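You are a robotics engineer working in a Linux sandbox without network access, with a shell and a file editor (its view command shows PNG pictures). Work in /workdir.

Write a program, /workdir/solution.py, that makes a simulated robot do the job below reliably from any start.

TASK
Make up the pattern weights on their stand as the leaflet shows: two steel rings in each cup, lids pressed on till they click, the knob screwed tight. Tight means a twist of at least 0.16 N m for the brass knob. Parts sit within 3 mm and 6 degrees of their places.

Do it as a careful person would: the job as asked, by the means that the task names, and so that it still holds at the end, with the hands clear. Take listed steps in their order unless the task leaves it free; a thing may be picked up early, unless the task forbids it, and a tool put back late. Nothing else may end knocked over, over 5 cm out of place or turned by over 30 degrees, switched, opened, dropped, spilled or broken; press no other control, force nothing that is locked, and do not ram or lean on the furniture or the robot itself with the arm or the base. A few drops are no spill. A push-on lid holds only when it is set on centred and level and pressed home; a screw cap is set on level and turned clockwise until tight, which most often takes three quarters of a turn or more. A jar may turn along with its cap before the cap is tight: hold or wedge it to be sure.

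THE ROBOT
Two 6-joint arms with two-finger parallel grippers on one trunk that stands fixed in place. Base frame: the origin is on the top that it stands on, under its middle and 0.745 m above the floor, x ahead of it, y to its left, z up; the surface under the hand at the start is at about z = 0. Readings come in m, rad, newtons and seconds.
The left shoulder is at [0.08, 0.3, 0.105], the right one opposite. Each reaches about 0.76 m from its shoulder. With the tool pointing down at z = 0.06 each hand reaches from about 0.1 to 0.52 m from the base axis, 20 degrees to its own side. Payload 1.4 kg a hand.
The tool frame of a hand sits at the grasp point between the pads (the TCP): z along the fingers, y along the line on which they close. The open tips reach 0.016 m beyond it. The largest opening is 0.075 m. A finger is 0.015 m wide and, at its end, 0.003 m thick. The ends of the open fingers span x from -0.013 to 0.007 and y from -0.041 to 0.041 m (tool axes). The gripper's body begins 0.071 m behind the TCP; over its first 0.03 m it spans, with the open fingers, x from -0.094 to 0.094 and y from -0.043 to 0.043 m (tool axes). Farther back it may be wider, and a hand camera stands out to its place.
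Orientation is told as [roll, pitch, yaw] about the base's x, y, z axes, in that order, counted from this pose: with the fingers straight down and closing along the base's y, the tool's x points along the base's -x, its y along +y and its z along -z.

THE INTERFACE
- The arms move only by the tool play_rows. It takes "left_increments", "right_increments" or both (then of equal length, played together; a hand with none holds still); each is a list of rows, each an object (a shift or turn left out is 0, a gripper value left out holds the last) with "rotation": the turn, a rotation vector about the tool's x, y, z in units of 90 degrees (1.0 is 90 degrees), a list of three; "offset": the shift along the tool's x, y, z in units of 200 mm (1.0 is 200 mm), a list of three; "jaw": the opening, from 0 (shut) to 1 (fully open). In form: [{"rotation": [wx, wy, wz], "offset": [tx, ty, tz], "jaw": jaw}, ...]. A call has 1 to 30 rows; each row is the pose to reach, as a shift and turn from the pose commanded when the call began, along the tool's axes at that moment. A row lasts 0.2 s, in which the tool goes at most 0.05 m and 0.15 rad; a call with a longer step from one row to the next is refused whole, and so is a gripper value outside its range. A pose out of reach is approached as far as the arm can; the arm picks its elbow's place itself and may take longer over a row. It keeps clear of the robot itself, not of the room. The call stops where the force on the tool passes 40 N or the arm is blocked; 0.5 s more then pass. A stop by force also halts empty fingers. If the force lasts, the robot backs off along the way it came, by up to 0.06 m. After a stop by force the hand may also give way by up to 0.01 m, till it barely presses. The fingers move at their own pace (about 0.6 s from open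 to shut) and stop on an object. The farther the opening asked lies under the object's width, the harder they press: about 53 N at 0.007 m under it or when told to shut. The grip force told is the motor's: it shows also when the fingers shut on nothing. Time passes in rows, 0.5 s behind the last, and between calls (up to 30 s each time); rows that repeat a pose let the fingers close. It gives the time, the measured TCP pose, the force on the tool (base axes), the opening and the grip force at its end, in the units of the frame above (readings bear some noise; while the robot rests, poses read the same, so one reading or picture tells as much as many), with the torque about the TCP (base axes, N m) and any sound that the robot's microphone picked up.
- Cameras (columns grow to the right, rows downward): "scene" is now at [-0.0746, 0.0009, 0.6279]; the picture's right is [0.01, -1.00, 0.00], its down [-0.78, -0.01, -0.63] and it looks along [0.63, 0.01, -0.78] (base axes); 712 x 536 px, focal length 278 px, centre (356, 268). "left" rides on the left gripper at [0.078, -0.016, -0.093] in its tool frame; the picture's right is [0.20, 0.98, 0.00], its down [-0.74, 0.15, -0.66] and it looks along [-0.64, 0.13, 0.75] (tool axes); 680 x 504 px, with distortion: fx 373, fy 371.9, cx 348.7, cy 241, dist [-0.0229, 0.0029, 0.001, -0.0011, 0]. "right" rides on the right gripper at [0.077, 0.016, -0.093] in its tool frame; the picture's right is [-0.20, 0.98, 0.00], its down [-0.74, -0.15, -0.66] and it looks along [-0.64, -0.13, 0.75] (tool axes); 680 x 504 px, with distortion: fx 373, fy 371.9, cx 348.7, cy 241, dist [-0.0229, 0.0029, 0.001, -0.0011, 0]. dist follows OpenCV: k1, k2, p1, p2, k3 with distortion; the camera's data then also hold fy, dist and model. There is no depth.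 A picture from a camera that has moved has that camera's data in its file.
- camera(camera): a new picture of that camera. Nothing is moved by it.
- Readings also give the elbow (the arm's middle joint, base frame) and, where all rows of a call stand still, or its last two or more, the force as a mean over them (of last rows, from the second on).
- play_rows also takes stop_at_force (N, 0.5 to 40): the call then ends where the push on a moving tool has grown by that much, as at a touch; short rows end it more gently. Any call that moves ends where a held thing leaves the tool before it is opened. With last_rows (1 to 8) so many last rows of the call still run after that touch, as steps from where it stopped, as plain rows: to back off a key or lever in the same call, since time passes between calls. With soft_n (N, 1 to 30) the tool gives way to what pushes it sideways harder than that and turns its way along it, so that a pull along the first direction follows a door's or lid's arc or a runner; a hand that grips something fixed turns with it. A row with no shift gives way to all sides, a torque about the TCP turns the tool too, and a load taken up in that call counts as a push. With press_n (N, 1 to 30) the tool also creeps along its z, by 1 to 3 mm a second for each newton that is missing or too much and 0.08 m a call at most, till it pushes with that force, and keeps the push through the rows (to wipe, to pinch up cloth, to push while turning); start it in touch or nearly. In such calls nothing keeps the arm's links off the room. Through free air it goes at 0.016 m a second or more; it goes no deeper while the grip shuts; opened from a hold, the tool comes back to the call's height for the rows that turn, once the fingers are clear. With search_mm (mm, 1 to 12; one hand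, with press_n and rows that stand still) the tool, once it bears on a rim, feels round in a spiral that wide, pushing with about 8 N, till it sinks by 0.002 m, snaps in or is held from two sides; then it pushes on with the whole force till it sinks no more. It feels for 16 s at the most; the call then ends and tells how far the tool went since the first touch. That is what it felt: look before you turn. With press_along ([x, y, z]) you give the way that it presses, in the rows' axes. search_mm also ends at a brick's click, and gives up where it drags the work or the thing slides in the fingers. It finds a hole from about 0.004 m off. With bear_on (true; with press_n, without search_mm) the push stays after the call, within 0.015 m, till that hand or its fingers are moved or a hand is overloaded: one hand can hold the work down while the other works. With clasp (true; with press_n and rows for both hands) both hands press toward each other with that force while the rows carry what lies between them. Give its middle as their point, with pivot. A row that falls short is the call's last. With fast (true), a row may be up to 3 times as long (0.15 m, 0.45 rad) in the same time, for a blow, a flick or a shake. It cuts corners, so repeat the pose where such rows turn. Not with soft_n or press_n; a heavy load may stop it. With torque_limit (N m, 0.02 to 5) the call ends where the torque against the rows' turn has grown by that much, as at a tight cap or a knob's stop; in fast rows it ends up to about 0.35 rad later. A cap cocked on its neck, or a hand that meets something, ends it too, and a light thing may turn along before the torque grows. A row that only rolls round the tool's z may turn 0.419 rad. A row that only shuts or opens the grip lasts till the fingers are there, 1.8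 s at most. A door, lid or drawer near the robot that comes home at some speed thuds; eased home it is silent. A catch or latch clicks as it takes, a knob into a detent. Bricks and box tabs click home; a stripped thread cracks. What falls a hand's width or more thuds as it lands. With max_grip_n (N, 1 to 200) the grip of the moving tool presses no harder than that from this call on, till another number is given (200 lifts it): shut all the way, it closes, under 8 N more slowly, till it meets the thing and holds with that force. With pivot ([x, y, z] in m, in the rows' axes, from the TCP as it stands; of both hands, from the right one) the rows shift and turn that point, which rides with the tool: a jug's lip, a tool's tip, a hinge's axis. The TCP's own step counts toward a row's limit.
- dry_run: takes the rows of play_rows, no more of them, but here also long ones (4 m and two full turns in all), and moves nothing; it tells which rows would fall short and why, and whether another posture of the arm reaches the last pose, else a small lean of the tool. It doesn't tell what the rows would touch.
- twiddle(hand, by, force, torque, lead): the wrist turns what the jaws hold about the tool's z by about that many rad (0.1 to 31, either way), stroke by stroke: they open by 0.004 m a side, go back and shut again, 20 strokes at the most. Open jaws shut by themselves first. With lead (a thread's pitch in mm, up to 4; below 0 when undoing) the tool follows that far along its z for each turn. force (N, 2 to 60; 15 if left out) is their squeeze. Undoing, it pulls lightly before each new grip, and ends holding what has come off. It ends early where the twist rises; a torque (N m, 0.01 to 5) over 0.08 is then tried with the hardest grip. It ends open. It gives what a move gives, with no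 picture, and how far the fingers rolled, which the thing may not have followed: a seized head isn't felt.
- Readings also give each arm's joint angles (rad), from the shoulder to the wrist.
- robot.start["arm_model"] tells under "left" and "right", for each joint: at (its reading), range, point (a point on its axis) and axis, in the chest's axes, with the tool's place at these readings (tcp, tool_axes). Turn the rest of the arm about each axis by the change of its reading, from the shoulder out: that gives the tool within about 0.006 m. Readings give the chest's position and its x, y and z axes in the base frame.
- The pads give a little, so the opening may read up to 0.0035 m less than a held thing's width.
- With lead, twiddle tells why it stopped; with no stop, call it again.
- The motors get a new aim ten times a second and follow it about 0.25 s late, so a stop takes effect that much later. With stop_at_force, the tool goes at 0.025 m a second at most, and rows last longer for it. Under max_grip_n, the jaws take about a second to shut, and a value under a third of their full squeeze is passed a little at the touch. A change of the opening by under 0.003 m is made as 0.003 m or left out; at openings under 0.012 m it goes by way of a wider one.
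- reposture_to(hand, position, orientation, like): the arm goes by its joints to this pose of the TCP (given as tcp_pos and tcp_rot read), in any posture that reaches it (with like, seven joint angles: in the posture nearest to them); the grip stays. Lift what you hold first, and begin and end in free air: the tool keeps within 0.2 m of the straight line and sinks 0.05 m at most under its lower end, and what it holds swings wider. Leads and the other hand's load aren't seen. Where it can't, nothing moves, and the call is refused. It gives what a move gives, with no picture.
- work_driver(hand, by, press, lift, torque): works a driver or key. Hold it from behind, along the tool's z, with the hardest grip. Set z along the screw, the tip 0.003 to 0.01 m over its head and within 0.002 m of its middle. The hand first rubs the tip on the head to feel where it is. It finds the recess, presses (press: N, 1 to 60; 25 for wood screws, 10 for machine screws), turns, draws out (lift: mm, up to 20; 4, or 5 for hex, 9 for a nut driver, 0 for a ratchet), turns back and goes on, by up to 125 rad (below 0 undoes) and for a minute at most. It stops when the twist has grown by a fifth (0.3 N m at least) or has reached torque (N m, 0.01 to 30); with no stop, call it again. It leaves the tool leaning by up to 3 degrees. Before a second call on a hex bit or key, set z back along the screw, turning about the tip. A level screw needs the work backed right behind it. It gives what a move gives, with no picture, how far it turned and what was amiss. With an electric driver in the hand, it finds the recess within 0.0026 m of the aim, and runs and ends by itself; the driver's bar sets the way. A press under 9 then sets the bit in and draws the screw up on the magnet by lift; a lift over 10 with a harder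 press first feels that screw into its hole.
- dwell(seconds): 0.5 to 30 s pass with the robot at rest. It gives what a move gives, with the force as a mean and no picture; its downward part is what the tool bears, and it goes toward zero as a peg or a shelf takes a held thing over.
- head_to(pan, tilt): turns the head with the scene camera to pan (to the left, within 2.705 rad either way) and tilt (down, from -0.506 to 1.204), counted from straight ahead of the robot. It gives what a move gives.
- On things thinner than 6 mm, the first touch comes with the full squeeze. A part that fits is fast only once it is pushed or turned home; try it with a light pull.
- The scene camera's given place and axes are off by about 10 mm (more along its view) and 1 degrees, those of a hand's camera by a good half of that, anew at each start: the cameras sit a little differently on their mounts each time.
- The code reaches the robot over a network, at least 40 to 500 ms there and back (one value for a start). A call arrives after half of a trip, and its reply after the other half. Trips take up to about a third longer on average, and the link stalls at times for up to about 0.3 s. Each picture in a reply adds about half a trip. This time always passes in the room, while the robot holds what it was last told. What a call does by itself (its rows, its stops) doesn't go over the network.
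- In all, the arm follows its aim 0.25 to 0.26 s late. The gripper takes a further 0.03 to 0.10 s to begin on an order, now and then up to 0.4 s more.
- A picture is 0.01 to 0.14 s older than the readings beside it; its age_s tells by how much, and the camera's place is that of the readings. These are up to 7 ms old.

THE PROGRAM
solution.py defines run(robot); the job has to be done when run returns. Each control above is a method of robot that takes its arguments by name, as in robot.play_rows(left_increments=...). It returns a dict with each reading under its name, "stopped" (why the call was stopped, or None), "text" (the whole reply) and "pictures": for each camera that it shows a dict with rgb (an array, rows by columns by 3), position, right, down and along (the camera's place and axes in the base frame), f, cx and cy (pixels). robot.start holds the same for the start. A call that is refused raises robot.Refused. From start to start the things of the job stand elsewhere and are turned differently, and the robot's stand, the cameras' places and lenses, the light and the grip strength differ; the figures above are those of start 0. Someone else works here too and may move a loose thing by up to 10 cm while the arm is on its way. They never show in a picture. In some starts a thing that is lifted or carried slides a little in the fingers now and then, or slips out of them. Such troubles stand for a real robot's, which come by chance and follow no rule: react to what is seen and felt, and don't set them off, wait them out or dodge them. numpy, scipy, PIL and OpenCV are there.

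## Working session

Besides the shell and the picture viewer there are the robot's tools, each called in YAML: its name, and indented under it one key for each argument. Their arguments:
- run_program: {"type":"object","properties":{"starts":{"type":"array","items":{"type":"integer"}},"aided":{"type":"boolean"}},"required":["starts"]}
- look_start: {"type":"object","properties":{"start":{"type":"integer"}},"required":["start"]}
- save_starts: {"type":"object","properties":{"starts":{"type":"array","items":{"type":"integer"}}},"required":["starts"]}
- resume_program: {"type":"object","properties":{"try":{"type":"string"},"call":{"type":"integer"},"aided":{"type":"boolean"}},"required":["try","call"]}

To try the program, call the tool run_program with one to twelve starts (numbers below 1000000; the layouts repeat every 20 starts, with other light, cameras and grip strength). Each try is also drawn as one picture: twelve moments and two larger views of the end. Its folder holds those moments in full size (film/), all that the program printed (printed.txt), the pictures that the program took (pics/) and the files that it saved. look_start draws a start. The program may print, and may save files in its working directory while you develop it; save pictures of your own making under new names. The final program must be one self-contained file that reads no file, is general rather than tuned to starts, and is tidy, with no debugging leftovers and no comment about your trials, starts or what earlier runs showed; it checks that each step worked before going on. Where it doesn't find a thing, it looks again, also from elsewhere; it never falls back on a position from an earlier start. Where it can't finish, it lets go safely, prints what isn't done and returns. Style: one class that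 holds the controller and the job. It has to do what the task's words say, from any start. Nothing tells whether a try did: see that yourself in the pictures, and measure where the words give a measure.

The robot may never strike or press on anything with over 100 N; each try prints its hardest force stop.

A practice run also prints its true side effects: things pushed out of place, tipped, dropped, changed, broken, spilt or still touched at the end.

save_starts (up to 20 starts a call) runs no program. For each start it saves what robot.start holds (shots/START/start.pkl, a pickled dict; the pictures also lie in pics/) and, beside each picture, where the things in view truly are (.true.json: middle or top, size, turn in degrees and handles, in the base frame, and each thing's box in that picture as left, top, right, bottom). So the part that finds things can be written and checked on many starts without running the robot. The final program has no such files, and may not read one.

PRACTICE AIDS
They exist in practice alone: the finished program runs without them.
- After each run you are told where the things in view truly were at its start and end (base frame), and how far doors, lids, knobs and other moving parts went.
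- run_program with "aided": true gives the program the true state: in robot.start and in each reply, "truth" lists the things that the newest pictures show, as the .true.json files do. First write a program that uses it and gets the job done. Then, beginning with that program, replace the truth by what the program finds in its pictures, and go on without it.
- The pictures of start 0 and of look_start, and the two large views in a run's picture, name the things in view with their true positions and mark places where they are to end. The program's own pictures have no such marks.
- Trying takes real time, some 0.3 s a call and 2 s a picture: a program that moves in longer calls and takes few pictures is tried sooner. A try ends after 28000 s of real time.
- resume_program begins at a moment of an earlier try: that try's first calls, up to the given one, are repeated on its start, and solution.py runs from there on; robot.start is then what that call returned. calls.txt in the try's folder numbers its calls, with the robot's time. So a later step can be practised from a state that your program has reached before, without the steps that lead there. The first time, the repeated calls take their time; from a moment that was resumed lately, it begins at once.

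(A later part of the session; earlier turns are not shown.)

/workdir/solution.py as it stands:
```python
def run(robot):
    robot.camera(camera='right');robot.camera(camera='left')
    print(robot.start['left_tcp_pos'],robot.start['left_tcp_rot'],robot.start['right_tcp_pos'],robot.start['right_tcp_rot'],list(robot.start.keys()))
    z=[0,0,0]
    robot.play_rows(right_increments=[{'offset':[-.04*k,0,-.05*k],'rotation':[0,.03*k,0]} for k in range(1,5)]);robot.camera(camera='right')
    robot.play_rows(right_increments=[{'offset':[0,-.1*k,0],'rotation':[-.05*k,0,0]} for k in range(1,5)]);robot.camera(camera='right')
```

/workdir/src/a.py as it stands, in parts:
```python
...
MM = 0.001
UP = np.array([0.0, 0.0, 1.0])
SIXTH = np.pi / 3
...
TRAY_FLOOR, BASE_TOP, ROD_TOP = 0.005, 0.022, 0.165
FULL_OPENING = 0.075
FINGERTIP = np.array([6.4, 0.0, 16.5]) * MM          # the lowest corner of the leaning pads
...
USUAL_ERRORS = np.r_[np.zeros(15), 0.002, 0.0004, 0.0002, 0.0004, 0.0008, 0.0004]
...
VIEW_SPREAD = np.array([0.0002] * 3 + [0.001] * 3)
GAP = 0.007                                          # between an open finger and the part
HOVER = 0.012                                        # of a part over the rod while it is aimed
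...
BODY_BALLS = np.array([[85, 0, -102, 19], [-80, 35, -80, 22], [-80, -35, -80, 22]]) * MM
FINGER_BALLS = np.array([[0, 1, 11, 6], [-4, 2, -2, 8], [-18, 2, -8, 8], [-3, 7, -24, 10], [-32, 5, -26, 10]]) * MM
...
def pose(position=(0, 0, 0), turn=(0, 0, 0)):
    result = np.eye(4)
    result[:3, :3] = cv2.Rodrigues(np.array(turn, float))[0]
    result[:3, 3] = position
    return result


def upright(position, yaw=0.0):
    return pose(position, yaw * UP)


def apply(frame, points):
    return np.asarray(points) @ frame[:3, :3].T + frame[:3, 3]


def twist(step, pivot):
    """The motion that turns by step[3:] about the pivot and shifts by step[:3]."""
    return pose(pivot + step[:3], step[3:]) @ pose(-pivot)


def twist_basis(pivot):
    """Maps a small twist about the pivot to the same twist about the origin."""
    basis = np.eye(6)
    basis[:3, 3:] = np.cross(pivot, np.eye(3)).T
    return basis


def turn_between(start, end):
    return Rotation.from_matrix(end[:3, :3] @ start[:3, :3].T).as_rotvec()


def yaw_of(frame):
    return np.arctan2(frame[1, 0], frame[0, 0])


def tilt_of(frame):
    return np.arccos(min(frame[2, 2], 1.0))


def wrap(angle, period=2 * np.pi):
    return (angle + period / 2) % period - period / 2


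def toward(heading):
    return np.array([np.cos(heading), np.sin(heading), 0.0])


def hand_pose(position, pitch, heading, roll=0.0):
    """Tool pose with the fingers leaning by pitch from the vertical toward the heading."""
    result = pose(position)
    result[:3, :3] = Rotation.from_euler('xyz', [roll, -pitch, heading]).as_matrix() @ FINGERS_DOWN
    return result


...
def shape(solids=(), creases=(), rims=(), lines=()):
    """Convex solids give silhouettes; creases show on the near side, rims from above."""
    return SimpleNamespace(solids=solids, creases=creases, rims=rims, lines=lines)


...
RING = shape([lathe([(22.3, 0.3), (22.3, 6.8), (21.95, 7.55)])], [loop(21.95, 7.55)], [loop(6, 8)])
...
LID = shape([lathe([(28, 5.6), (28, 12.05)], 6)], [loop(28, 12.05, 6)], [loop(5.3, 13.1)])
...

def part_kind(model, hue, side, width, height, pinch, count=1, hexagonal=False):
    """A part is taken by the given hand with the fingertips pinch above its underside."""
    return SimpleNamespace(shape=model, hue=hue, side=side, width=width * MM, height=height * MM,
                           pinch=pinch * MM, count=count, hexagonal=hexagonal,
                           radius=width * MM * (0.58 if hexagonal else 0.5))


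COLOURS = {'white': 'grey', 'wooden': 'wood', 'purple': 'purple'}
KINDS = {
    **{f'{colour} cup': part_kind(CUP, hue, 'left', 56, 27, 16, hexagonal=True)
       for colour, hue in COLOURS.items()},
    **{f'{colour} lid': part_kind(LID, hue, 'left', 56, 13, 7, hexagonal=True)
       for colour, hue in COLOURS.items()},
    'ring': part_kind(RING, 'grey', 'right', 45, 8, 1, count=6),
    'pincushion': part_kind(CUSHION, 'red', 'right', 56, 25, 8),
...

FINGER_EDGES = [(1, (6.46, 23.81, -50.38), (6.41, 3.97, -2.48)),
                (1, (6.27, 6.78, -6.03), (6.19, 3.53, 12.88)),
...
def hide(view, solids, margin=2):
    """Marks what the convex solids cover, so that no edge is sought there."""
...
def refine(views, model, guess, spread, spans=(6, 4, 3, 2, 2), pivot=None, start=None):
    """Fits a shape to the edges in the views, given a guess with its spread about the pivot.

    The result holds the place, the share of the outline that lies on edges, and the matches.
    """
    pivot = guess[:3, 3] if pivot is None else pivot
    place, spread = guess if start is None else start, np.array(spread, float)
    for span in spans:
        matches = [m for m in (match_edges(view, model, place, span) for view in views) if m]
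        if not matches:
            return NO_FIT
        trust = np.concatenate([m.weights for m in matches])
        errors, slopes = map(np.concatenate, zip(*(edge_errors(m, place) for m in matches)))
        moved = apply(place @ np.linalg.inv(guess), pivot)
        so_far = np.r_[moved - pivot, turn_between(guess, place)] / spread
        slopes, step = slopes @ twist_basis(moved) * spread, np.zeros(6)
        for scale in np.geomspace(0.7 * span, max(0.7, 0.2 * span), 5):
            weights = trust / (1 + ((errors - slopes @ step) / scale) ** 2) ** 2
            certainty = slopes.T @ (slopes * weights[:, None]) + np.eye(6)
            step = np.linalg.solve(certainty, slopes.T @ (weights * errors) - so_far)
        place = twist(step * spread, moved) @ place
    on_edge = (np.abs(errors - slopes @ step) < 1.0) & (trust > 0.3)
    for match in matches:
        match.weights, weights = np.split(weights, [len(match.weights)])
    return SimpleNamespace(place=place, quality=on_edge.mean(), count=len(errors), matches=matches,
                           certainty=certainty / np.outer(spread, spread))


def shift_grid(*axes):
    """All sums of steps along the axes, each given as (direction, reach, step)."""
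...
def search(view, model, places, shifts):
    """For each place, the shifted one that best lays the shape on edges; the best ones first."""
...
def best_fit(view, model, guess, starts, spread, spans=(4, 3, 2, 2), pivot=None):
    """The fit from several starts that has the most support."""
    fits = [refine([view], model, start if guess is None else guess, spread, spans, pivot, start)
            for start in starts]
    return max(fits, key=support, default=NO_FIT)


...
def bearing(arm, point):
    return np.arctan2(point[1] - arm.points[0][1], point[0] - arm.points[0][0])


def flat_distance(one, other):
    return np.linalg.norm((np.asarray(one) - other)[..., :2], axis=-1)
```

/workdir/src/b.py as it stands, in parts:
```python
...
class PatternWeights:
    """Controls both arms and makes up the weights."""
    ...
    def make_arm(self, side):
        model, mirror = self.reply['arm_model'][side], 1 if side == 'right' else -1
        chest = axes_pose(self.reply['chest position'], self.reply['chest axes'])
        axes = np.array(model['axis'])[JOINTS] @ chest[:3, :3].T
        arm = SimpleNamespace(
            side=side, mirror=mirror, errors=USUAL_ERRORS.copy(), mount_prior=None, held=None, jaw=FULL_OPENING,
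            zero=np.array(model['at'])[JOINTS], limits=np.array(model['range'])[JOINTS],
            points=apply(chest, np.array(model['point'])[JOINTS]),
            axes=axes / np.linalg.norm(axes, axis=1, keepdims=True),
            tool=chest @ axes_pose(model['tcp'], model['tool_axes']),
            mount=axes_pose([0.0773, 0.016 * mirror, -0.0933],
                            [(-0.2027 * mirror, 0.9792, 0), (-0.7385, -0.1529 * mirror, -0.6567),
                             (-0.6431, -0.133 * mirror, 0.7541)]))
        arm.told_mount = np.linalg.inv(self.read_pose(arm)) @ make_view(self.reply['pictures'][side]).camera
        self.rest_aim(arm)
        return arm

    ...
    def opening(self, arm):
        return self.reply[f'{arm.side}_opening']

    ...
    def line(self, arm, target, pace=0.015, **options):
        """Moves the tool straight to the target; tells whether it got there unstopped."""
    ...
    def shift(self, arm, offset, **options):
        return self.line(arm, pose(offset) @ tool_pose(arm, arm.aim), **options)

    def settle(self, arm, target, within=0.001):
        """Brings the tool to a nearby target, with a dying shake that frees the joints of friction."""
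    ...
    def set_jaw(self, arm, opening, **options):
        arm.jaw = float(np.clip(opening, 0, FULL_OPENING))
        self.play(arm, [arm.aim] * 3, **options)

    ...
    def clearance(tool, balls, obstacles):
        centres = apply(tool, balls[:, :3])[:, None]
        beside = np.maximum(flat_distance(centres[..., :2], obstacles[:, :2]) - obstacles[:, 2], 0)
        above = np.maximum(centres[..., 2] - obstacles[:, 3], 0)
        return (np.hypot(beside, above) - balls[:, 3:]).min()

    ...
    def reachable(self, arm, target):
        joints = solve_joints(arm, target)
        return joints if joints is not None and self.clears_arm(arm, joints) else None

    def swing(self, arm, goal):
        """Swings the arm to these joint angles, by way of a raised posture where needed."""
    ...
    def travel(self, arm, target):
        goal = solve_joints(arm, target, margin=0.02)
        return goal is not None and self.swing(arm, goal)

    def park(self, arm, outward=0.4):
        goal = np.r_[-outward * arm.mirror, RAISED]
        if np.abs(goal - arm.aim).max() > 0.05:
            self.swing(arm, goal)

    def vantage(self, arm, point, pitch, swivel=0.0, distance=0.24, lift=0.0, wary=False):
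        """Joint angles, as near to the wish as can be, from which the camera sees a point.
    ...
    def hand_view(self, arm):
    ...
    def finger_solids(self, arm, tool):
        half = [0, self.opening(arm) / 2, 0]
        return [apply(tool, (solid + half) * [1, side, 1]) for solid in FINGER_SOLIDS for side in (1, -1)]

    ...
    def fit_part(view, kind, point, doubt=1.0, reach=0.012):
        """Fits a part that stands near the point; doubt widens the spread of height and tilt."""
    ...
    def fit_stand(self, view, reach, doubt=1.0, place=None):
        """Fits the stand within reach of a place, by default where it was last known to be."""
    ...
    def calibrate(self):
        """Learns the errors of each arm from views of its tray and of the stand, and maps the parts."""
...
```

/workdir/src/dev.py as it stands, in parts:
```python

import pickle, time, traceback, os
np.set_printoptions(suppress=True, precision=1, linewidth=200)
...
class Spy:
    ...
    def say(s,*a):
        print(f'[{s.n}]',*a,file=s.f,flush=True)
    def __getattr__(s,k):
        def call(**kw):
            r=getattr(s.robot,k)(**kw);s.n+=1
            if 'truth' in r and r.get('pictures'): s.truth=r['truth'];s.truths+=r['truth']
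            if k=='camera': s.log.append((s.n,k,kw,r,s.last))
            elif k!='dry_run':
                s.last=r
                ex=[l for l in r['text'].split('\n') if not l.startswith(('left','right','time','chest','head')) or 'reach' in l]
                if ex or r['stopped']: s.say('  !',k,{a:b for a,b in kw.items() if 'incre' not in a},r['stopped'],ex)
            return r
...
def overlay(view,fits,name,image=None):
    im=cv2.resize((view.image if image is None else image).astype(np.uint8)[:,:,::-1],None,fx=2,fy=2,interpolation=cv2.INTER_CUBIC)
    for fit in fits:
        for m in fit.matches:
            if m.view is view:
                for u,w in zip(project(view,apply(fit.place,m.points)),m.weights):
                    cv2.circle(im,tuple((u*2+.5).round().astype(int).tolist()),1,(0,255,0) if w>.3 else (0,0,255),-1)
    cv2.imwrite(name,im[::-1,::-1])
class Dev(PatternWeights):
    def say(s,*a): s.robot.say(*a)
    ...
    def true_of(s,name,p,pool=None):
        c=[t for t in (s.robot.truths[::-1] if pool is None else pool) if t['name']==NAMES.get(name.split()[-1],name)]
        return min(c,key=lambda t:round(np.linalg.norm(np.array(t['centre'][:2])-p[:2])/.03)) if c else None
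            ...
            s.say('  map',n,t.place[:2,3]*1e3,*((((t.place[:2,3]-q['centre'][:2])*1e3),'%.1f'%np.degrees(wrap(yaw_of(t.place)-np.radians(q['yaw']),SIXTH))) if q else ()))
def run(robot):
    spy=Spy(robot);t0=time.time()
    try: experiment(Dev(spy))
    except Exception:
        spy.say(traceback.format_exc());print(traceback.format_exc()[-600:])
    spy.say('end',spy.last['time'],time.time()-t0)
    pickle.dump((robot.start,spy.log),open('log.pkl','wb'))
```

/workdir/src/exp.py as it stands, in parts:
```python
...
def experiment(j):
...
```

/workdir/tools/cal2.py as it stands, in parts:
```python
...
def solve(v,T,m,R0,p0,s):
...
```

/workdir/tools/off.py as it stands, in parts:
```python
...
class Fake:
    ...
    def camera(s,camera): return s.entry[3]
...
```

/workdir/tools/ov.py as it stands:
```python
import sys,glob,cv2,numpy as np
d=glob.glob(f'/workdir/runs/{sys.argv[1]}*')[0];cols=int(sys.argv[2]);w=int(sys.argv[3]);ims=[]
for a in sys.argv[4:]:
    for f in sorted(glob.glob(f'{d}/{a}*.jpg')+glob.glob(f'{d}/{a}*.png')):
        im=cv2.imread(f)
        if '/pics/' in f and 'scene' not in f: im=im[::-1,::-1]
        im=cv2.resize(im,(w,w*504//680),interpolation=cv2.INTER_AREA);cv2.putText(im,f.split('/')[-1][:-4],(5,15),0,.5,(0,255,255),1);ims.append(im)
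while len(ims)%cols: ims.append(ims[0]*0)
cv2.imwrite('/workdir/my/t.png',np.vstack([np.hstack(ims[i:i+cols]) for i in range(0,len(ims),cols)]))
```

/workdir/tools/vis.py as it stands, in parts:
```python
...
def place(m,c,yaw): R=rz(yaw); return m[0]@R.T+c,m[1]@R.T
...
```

View /workdir/my/t.png

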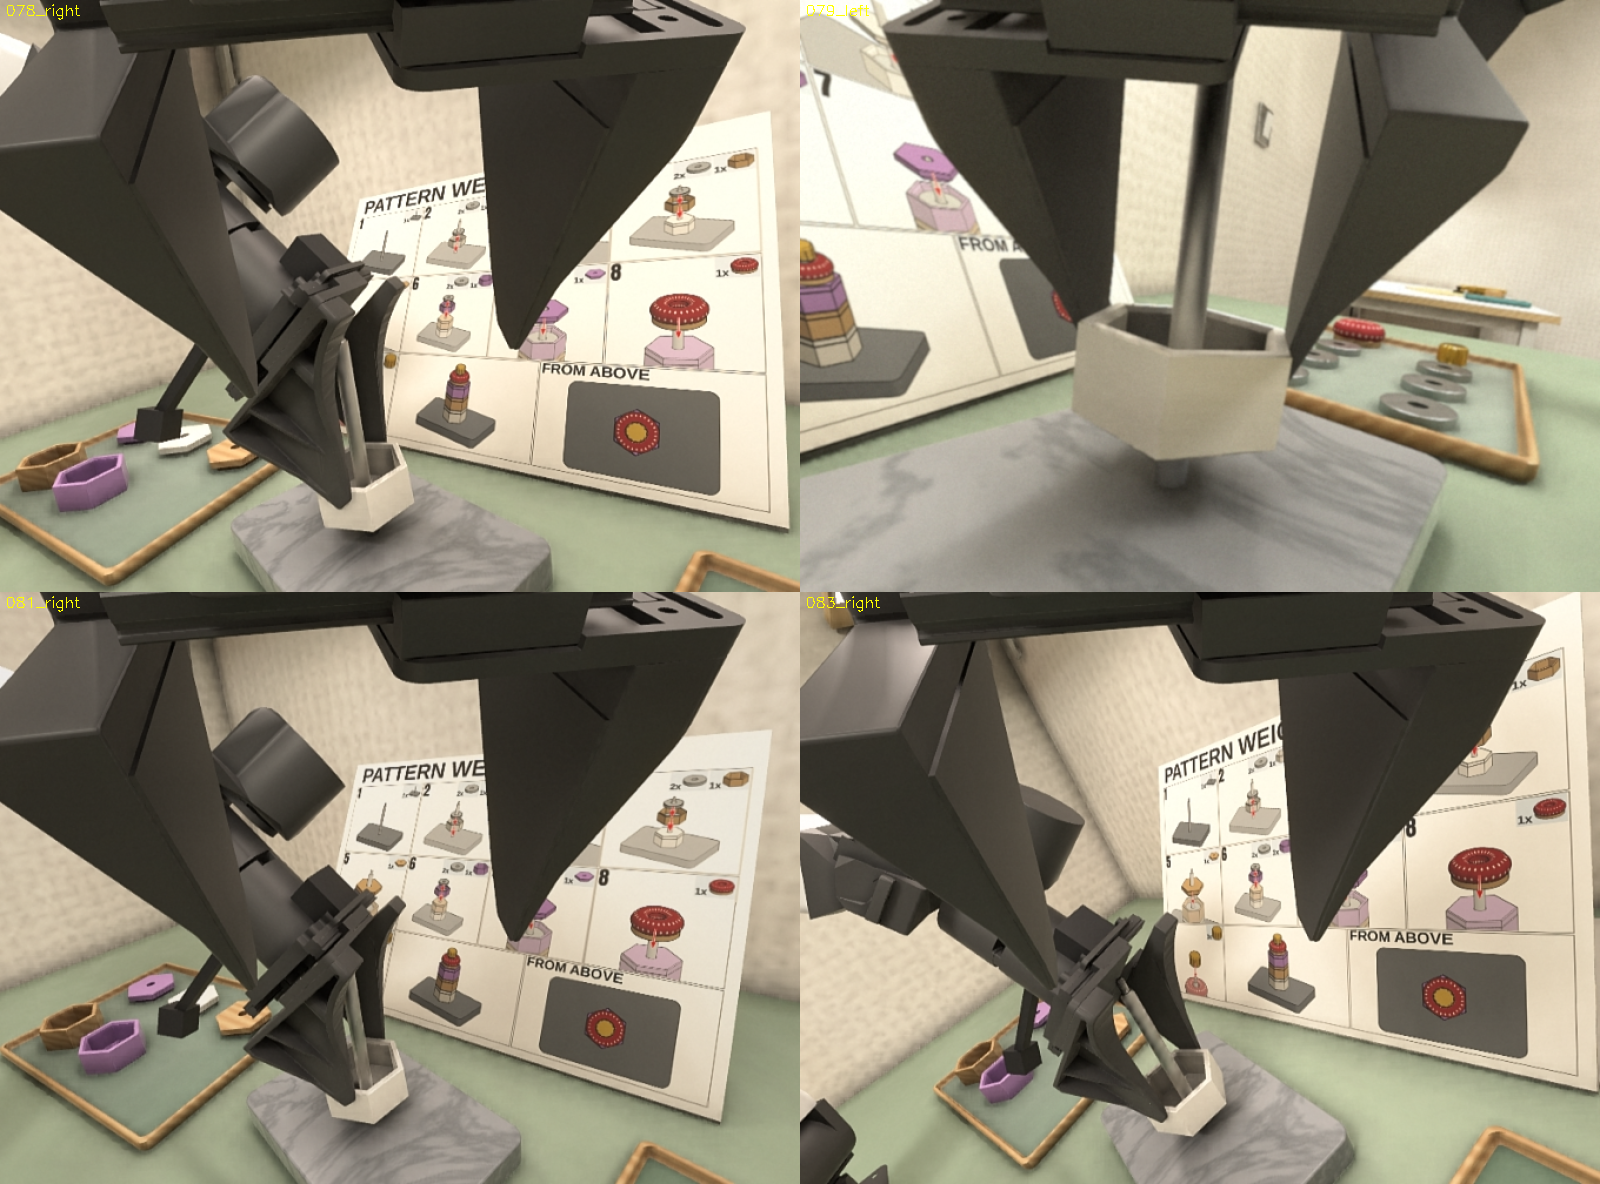

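```bash
cd /workdir
cat > build.sh <<'E'
#!/bin/bash
# dev build: ./build.sh ; resumed: ./build.sh resume RUN CALL ; final build: ./build.sh final
cd /workdir
if [ "$1" = final ]; then cat src/a.py src/b.py src/c.py src/z.py > solution.py
else cat src/a.py src/b.py src/c.py src/dev.py src/exp.py > solution.py; fi
if [ "$1" = resume ]; then echo "RESUME=($3,'$(base64 -w0 runs/$2*/ck_$3.pkl)')" >> solution.py; fi
python3 -c "import ast;ast.parse(open('/workdir/solution.py').read())"
E
python3 - <<'E'
import re
p='/workdir/src/dev.py';s=open(p).read()
s=s.replace("import pickle, time, traceback, os","import pickle, time, traceback, os, base64\nRESUME=None")
s=s.replace("if not l.startswith(('left','right','time','chest','head')) or 'reach' in l]","if not l.startswith(('left','right','time','chest','head','stopped')) or 'reach' in l]")
s=s.replace("""def run(robot):
    spy=Spy(robot);t0=time.time()
    try: experiment(Dev(spy))""","""    def checkpoint(s,label=''):
        pickle.dump({k:([] if k=='sightings' else v) for k,v in s.__dict__.items() if k not in('robot','reply')},open(f'ck_{s.robot.n}.pkl','wb'));s.say('checkpoint',label,s.reply['time'])
    def tr(s,name,p=None):
        q=s.true_of(name,s.stand.place[:3,3] if p is None else p,s.robot.truth);return (np.array(q['centre'])*1e3,q['yaw'],q['tilt']) if q else None
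    def stack(s):
        return [(t['name'].split()[-1],*(np.array(t['centre'])*1e3).round().astype(int).tolist(),t['yaw'],t['tilt']) for t in s.robot.truth if flat_distance(t['centre'],s.stand.place[:3,3])<.02]
def run(robot):
    spy=Spy(robot);t0=time.time()
    if RESUME:
        j=Dev.__new__(Dev);j.__dict__.update(pickle.loads(base64.b64decode(RESUME[1])));j.robot=spy;j.reply=robot.start;spy.n=RESUME[0]
    else: j=Dev(spy)
    try: experiment(j)""")
open(p,'w').write(s)
E
python3 - <<'E'
import cv2,numpy as np
im=cv2.imread('/workdir/runs/013_start17/pics/083_right.png')[::-1,::-1]
import glob
f=sorted(glob.glob('/workdir/runs/012_start17/pics/*left.png'));print(f[-3:])
a=cv2.imread(f[-1])[::-1,::-1]
cv2.imwrite('/workdir/my/t.png',np.hstack([cv2.resize(im[250:450,200:400],None,fx=4,fy=4,interpolation=cv2.INTER_CUBIC),cv2.resize(a[270:504,200:434],(800,800),interpolation=cv2.INTER_CUBIC)]))
E
```

```text
['/workdir/runs/012_start17/pics/054_left.png', '/workdir/runs/012_start17/pics/067_left.png', '/workdir/runs/012_start17/pics/071_left.png']
```

View /workdir/my/t.png

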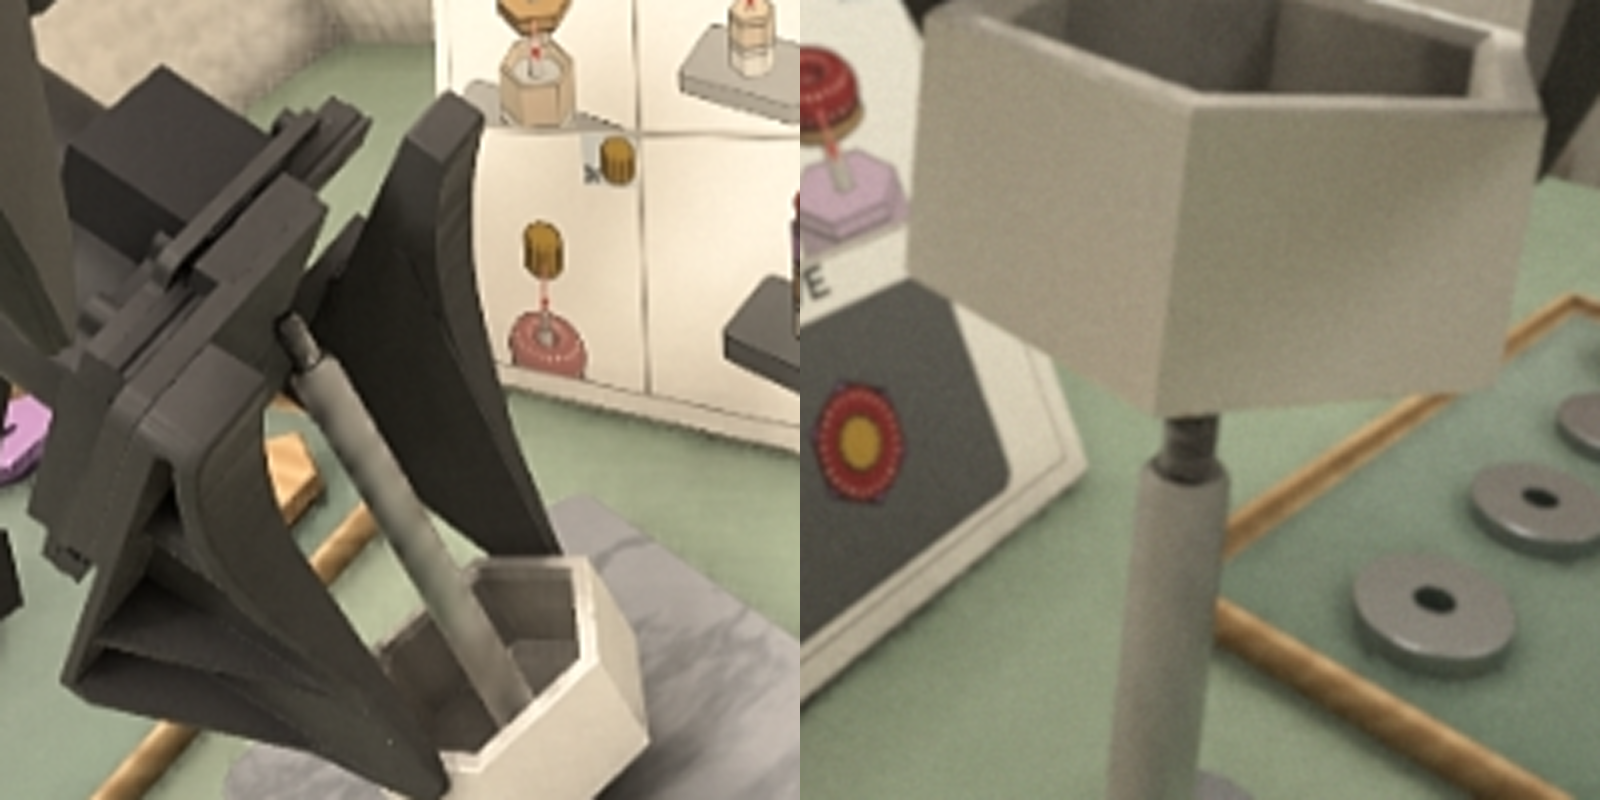

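```bash
cd /workdir && python3 - <<'E'
p='/workdir/src/a.py';s=open(p).read()
s=s.replace('''    """Fits a shape to the edges in the views, given a guess with its spread about the pivot.
''','''    """Fits a shape to the edges in the views, given a guess with its spread along its own axes.
''')
s=s.replace('''    place, spread = guess if start is None else start, np.array(spread, float)
''','''    place, scaled = guess if start is None else start, np.kron(np.eye(2), guess[:3, :3]) * spread
''')
s=s.replace('''        so_far = np.r_[moved - pivot, turn_between(guess, place)] / spread
        slopes, step = slopes @ twist_basis(moved) * spread, np.zeros(6)
''','''        so_far = np.linalg.solve(scaled, np.r_[moved - pivot, turn_between(guess, place)])
        slopes, step = slopes @ twist_basis(moved) @ scaled, np.zeros(6)
''')
s=s.replace("place = twist(step * spread, moved) @ place","place = twist(scaled @ step, moved) @ place")
s=s.replace('''def part_kind(model, hue, side, width, height, pinch, count=1, hexagonal=False):
    """A part is taken by the given hand with the fingertips pinch above its underside."""
    return SimpleNamespace(shape=model, hue=hue, side=side, width=width * MM, height=height * MM,
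                           pinch=pinch * MM, count=count, hexagonal=hexagonal,
''','''def part_kind(model, hue, side, width, height, pinch, sinks=0.0, hexagonal=False):
    """A part is held with the fingertips pinch above its underside, and sinks into the one below."""
    return SimpleNamespace(shape=model, hue=hue, side=side, width=width * MM, height=height * MM,
                           pinch=pinch * MM, sinks=sinks * MM, hexagonal=hexagonal,
''')
s=s.replace("part_kind(LID, hue, 'left', 56, 13, 7, hexagonal=True)","part_kind(LID, hue, 'left', 56, 13, 7, 5.6, hexagonal=True)")
s=s.replace("part_kind(RING, 'grey', 'right', 45, 8, 1, count=6)","part_kind(RING, 'grey', 'right', 45, 8, 1)")
s=s.replace('''FINGER_EDGES = [''','''STEPS = [step for colour in COLOURS for step in (f'{colour} cup', 'ring', 'ring', f'{colour} lid')]
STEPS += ['pincushion', 'knob']

FINGER_EDGES = [''',1)
s=s.replace('''GAP = 0.007 ''','''ROOT_PLATE = 0.053                                   # behind the TCP; the rod's top has to stay off it
GAP = 0.007 ''')
open(p,'w').write(s)
p='/workdir/src/b.py';s=open(p).read()
s=s.replace("errors=USUAL_ERRORS.copy(), mount_prior=None, held=None, jaw=FULL_OPENING,\n","errors=USUAL_ERRORS.copy(), mount_prior=None,\n            held=None, jaw=FULL_OPENING, rod_bias=np.zeros(3),\n")
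open(p,'w').write(s)
E
cat > src/c.py <<'E'

    # ------------------------------------------------------------ taking a part

    @staticmethod
    def tip_pose(point, pitch, heading):
        """The tool pose that has the tips of the pads at the point."""
        tool = hand_pose((0, 0, 0), pitch, heading)
        tool[:3, 3] = point - apply(tool, FINGERTIP)
        return tool

    def grip_pose(self, kind, place, pitch, heading):
        return self.tip_pose(place[:3, 3] + kind.pinch * UP, pitch, heading)

    def rod_top(self, arm):
        return self.stand.place[:3, 3] + ROD_TOP * UP + arm.rod_bias

    def rod_headings(self, arm, hexagonal):
        """Headings of the hand at the rod, the best first; a hexagon has to lie as the stand does."""
        straight = bearing(arm, self.stand.place[:3, 3])
        if not hexagonal:
            return straight + np.array([0, 0.25, -0.25, 0.5, -0.5])
        turn = wrap(yaw_of(self.stand.place) + np.pi / 2 - straight, SIXTH)
        return straight + np.array([turn, turn - np.sign(turn) * SIXTH])

    def rod_heading(self, arm, kind, pitch):
        """The best heading with which a part, held at this pitch, goes over the rod and down it."""
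        for heading in self.rod_headings(arm, kind.hexagonal):
            tips = [self.stand.place[:3, 3] + (height + kind.pinch) * UP
                    for height in (ROD_TOP + HOVER + 0.012, self.stack_top)]
            if all(self.reachable(arm, self.tip_pose(tip, pitch, heading)) is not None for tip in tips):
                return heading
        return None

    def rod_pitches(self, arm, kind):
        """Pitches that suit the rod, first those that bring the part nearest to its place."""
        def drop(pitch):
            lowest = ROD_TOP + 0.003 - (FINGERTIP[2] + ROOT_PLATE) / np.cos(pitch)
            return max(lowest - kind.pinch - self.stack_top, 0), abs(pitch - 0.69)
        return [pitch for pitch in sorted((0.62, 0.7, 0.76, 0.85), key=drop)
                if self.rod_heading(arm, kind, pitch) is not None]

    def plan_grip(self, arm, thing, pitches):
        """Pitch and heading for a grip that keeps fingers and camera off the other things."""
        kind, straight = thing.kind, bearing(arm, thing.place[:3, 3])
        if kind.hexagonal:
            turns = wrap(yaw_of(thing.place) + np.pi / 2 - straight, SIXTH) + SIXTH * np.arange(-2, 3)
        else:
            turns = np.arange(-1.6, 1.7, 0.16)
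        obstacles, plans = self.obstacles(skip=thing), []
        half = [0, kind.width / 2 + GAP, 0, 0]
        fingers = np.vstack([(FINGER_BALLS + half) * [1, side, 1, 1] for side in (1, -1)])
        for rank, pitch in enumerate(pitches):
            for turn in turns:
                tool = self.grip_pose(kind, thing.place, pitch, straight + turn)
                gap = min(self.clearance(tool, fingers, obstacles[1:]), self.clearance(tool, BODY_BALLS, obstacles))
                if gap > 0.002:
                    plans.append((0.3 * rank + abs(turn) + 150 * max(0.007 - gap, 0), pitch, straight + turn, tool))
        for _, pitch, heading, tool in sorted(plans, key=lambda plan: plan[0]):
            if all(self.reachable(arm, pose(rise * UP) @ tool) is not None for rise in (0, 0.06)):
                return pitch, heading
        return None

    def take(self, arm, thing, pitch, heading):
        """Looks at a part from just above, grips it and lifts it; tells whether it is held."""
        kind = thing.kind
        rise = pose((kind.height - kind.pinch + 0.022) * UP)
        arm.jaw = min(kind.width + 2 * GAP, FULL_OPENING)
        above = rise @ self.grip_pose(kind, thing.place, pitch, heading)
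        if not self.travel(arm, pose(0.025 * UP) @ above) or not self.line(arm, above):
            return False
        fit = self.fit_part(self.hand_view(arm), kind, thing.place[:3, 3])
        if fit.quality < 0.6:
            return False
        thing.place = upright(fit.place[:3, 3], yaw_of(fit.place))
        if kind.hexagonal:
            heading += wrap(yaw_of(thing.place) + np.pi / 2 - heading, SIXTH)
        grip = self.grip_pose(kind, thing.place, pitch, heading)
        self.settle(arm, pose((kind.height - kind.pinch + 0.01) * UP) @ grip)
        if not self.line(arm, grip, stop_at_force=10):
            return False
        self.set_jaw(arm, 0.0)
        in_hand = np.linalg.inv(self.tool(arm)) @ upright(thing.place[:3, 3], heading + np.pi / 2)
        in_hand[1, 3] = 0.0
        arm.held = SimpleNamespace(name=thing.name, kind=kind, in_hand=in_hand, pitch=pitch)
        self.things = [other for other in self.things if other is not thing]
        self.shift(arm, 0.06 * UP)
        return self.holds(arm)

    def holds(self, arm):
        return abs(self.opening(arm) - arm.held.kind.width) < 0.005

    # ------------------------------------------------------------ threading

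    def fit_held(self, view, held, tool, own):
        """Fits the held part in a view, from the pose that it had in the hand."""
        guess, tip = tool @ held.in_hand, apply(tool, FINGERTIP)
        across, forward, up = guess[:3, :3].T
        shifts = shift_grid((forward, 0.005, 0.001), (up, 0.005, 0.0005), (across, 0.001 if own else 0.005, 0.0005))
        tipped = [twist(np.r_[0, 0, 0, across * angle], tip) @ guess for angle in (0, -0.08, 0.08, -0.16, 0.16)]
        starts = search(view, held.kind.shape, tipped if own else [guess], shifts)
        spread = [0.001, 0.004, 0.004, 0.08, 0.01, 0.01] if own else [0.003] * 3 + [0.01] * 3
        return best_fit(view, held.kind.shape, guess, starts[:3], spread, (3, 2, 2))

    def watch(self, arm):
        """Puts the idle hand's camera where it sees the rod from the side."""
        goal = self.vantage(arm, self.stand.place[:3, 3] + 0.14 * UP, 0.7, 0.0, 0.27, 0.2, wary=True)
        arm.jaw = FULL_OPENING
        return goal is not None and (np.abs(goal - arm.aim).max() < 0.01 or self.swing(arm, goal))

    def measure_miss(self, arm, watcher):
        """How far the held part is from the rod's top, by two cameras that look across each other."""
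        held, tool, weights, misses = arm.held, self.tool(arm), [], []
        for eye in (arm, watcher):
            view = self.hand_view(eye)
            hide(view, self.finger_solids(arm, tool), 5)
            part = self.fit_held(view, held, tool, eye is arm)
            if part.quality < 0.6:
                continue
            if eye is arm:
                held.in_hand = np.linalg.inv(view.tool) @ part.place
            hide(view, [apply(part.place, held.kind.shape.solids[0])])
            stand = self.fit_stand(view, 0.006)
            self.debug('miss', eye, view, part, stand)
            if stand.quality > 0.6:
                ray = part.place[:3, 3] - view.camera[:3, 3]
                weights.append(np.eye(3) - 0.99 * np.outer(ray, ray) / (ray @ ray))
                misses.append(part.place[:3, 3] - apply(stand.place, ROD_TOP * UP))
        if len(misses) < 2:
            return None
        return np.linalg.solve(sum(weights), sum(weight @ miss for weight, miss in zip(weights, misses)))

    def over_rod(self, arm, heading, height):
        """The tool pose that has the held part level on the rod's axis, so high over its top."""
        return upright(self.rod_top(arm) + height * UP, heading + np.pi / 2) @ np.linalg.inv(arm.held.in_hand)

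    def aim(self, arm, watcher, heading):
        """Centres the held part just over the rod."""
        for _ in range(4):
            self.settle(arm, self.over_rod(arm, heading, HOVER))
            miss = self.measure_miss(arm, watcher)
            if miss is None:
                return False
            part = self.tool(arm) @ arm.held.in_hand
            arm.rod_bias += part[:3, 3] - miss - self.rod_top(arm)
            self.debug('aim', arm, miss, part)
            if flat_distance(miss, 0) < 0.003 and tilt_of(part) < 0.05:
                return flat_distance(miss, 0) < 0.0006 or self.settle(arm, self.over_rod(arm, heading, HOVER), 0.0007)
        return False

    def lower(self, arm, heading, height):
        """Lowers the held part along the rod; tells whether it got there freely."""
        target = self.over_rod(arm, heading, height)
        ok = self.line(arm, target, 0.008, stop_at_force=10)
        self.debug('lower', arm, ok, target)
        return ok and self.tool(arm)[2, 3] - target[2, 3] < 0.003

    def release_height(self, arm):
        """How far under the rod's top the held part is let go: at its place, or as near as the hand gets."""
        in_hand, kind = arm.held.in_hand, arm.held.kind
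        lowest = (in_hand[2, 3] + ROOT_PLATE) / in_hand[2, 2] + 0.004
        return max(lowest, self.stack_top - kind.sinks + 0.002 - ROD_TOP)
E
cat >> src/dev.py <<'E'
def _debug(s,what,*a):
    if what=='miss':
        eye,view,part,stand=a;overlay(view,[part,stand],f'o{s.robot.n:03d}.jpg')
        s.say('  view',eye.side,'q %.2f/%d %.2f/%d'%(part.quality,part.count,stand.quality,stand.count),'d',(part.place[:3,3]-apply(stand.place,ROD_TOP*UP))*1e3,'stand',(stand.place-s.stand.place)[:3,3]*1e3,'tilt %.1f'%np.degrees(tilt_of(part.place)))
    if what=='aim':
        arm,miss,part=a;s.say('  aim',miss*1e3,'bias',arm.rod_bias*1e3,'in_hand',arm.held.in_hand[:3,3]*1e3,'true',s.tr(arm.held.name))
    if what=='lower':
        arm,ok,T=a;s.say('  lower',ok,'lag',(s.tool(arm)-T)[:3,3]*1e3,'tip z %.1f'%(apply(s.tool(arm),FINGERTIP)[2]*1e3),s.reply[arm.side+'_force'])
Dev.debug=_debug
Dev.fit_stand=PatternWeights.fit_stand
E
cat > src/exp.py <<'E'
def experiment(j):
    if not RESUME: j.calibrate(); j.checkpoint('calibrated')
    for name in STEPS[:4]:
        kind=KINDS[name];arm=j.arms[kind.side];other=[a for a in j.arms.values() if a is not arm][0]
        j.watch(other)
        pitches=j.rod_pitches(arm,kind)
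        plans=[(j.plan_grip(arm,t,pitches),t) for t in j.things if t.name==name];plans=[p for p in plans if p[0]]
        plan,thing=min(plans,key=lambda p:(pitches.index(p[0][0]),p[1].place[0,3]));p0=thing.place[:3,3].copy()
        ok=j.take(arm,thing,*plan);j.say('take',name,ok,np.array(plan)*100,j.opening(arm),(thing.place[:3,3]-p0)*1e3,arm.held and arm.held.in_hand[:3,3]*1e3)
        if not ok: return
        v=j.hand_view(arm);f=j.fit_held(v,arm.held,v.tool,True);overlay(v,[f],f'o{j.robot.n:03d}.jpg');j.say('  in hand',f.quality,(np.linalg.inv(v.tool)@f.place)[:3,3]*1e3,np.degrees(tilt_of(f.place)))
        heading=j.rod_heading(arm,kind,arm.held.pitch)
        j.travel(arm,j.over_rod(arm,heading,HOVER+.01))
        if not j.aim(arm,other,heading): return
        for h in(-.008,-.03,j.release_height(arm)):
            if not j.lower(arm,heading,h): return
        j.set_jaw(arm,kind.width+2*GAP);arm.held=None
        if 'lid' in name: j.hand_view(other);j.say(j.stack());j.checkpoint('lid on');return
        j.shift(arm,.02*UP);j.shift(arm,-.05*toward(heading)+.03*UP)
        j.hand_view(other);j.say('  after',j.stack())
        j.stack_top=.049
        j.park(arm);j.checkpoint(name)
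E
./build.sh
```

```text
(no output)
```

run_program:
  starts: [17]
  aided: true

```text
start 17: the program ran to its end; ended at 213 s after 71 calls; force stops 0; side effects: none; picture: runs/014_start17/film.png
truly, at the start (base frame, m): weight stand middle [0.338, 0.038, 0.083], turned -100.0 degrees; weight cup middle [0.267, 0.246, 0.018], turned -81.0 degrees; steel ring middle [0.271, -0.152, 0.009], turned -97.0 degrees; steel ring middle [0.366, -0.164, 0.009], turned -97.0 degrees; steel ring middle [0.263, -0.224, 0.009], turned -97.0 degrees; steel ring middle [0.357, -0.235, 0.009], turned -97.0 degrees; weight cup middle [0.252, 0.337, 0.018], turned -81.0 degrees; steel ring middle [0.254, -0.295, 0.009], turned -97.0 degrees; steel ring middle [0.348, -0.307, 0.009], turned -97.0 degrees; ring pincushion middle [0.34, -0.375, 0.018], turned -97.0 degrees; weight lid middle [0.35, 0.353, 0.012], turned -81.0 degrees; weight lid middle [0.366, 0.262, 0.012], turned -81.0 degrees; weight lid middle [0.335, 0.444, 0.012], turned -81.0 degrees; brass knob middle [0.246, -0.364, 0.015], turned -97.0 degrees; cup tray middle [0.301, 0.345, 0.007], turned -81.0 degrees; ring tray middle [0.308, -0.263, 0.007], turned -97.0 degrees
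truly, at the end (base frame, m): weight stand middle [0.259, 0.035, 0.083], turned -78.0 degrees; weight cup middle [0.259, 0.034, 0.037], turned 163.0 degrees; steel ring middle [0.271, -0.152, 0.009], turned -97.0 degrees; steel ring middle [0.366, -0.164, 0.009], turned -97.0 degrees; weight cup middle [0.237, 0.427, 0.018], turned -81.0 degrees; steel ring middle [0.263, -0.224, 0.009], turned -97.0 degrees; steel ring middle [0.357, -0.235, 0.009], turned -97.0 degrees; weight cup middle [0.252, 0.337, 0.018], turned -81.0 degrees; steel ring middle [0.322, -0.341, 0.009], turned -98.0 degrees; steel ring middle [0.35, -0.306, 0.009], turned -97.0 degrees; ring pincushion middle [0.345, -0.383, 0.018], turned -108.0 degrees; weight lid middle [0.35, 0.353, 0.012], turned -81.0 degrees; weight lid middle [0.335, 0.444, 0.012], turned -81.0 degrees; brass knob middle [0.246, -0.364, 0.015], turned -97.0 degrees; ring tray middle [0.308, -0.263, 0.007], turned -97.0 degrees; cup tray middle [0.301, 0.345, 0.007], turned -81.0 degrees
```

```bash
cd /workdir && sed -n '/checkpoint/,$p' runs/014_start17/log.txt | cut -c1-260; python3 tools/ov.py 014 4 400 film/0[4-9] film/1 o04 o05 o06 o07
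```

```text
[35] checkpoint calibrated 102.0
[43] take white cup True [ 70. 121.] 0.0552 [-1.1  1.4 -0. ] [15.9  0.  27.4]
[44]   in hand 0.8558139534883721 [14.   0.9 29.8] 0.9026880170807222
[50]   view left q 0.81/212 0.80/69 d [-0.   0.5 12. ] stand [ 0.2 -1.7 -0.3] tilt 1.2
[51]   view right q 0.80/61 0.88/248 d [ 0.3 -1.  13.2] stand [0.4 0.7 0.6] tilt 1.0
[51]   aim [ 0.7  0.1 12.4] bias [-0.5 -0.6 -0.4] in_hand [15.3 -0.1 27.9] true (array([259.,  34., 191.]), 163.0, 2)
[55]   lower True lag [0.4 0.1 1. ] tip z 172.0 [1.0, -0.9, 0.8]
[56]   lower True lag [-0.1  0.1  0.3] tip z 149.3 [0.3, 0.1, 0.2]
[57]   lower True lag [-0.3  0.4  0.1] tip z 75.7 [0.1, -0.2, 0.3]
[61]   after [('stand', 259, 35, 83, -78.0, 0), ('cup', 259, 34, 37, 163.0, 0)]
[62] checkpoint white cup 185.1
[71] take ring False [ 76.  -62.6] 0.0 [-2.7  3.8  2.4] [ 4.4  0.  16.3]
[71] end 213.1 98.87779211997986
```

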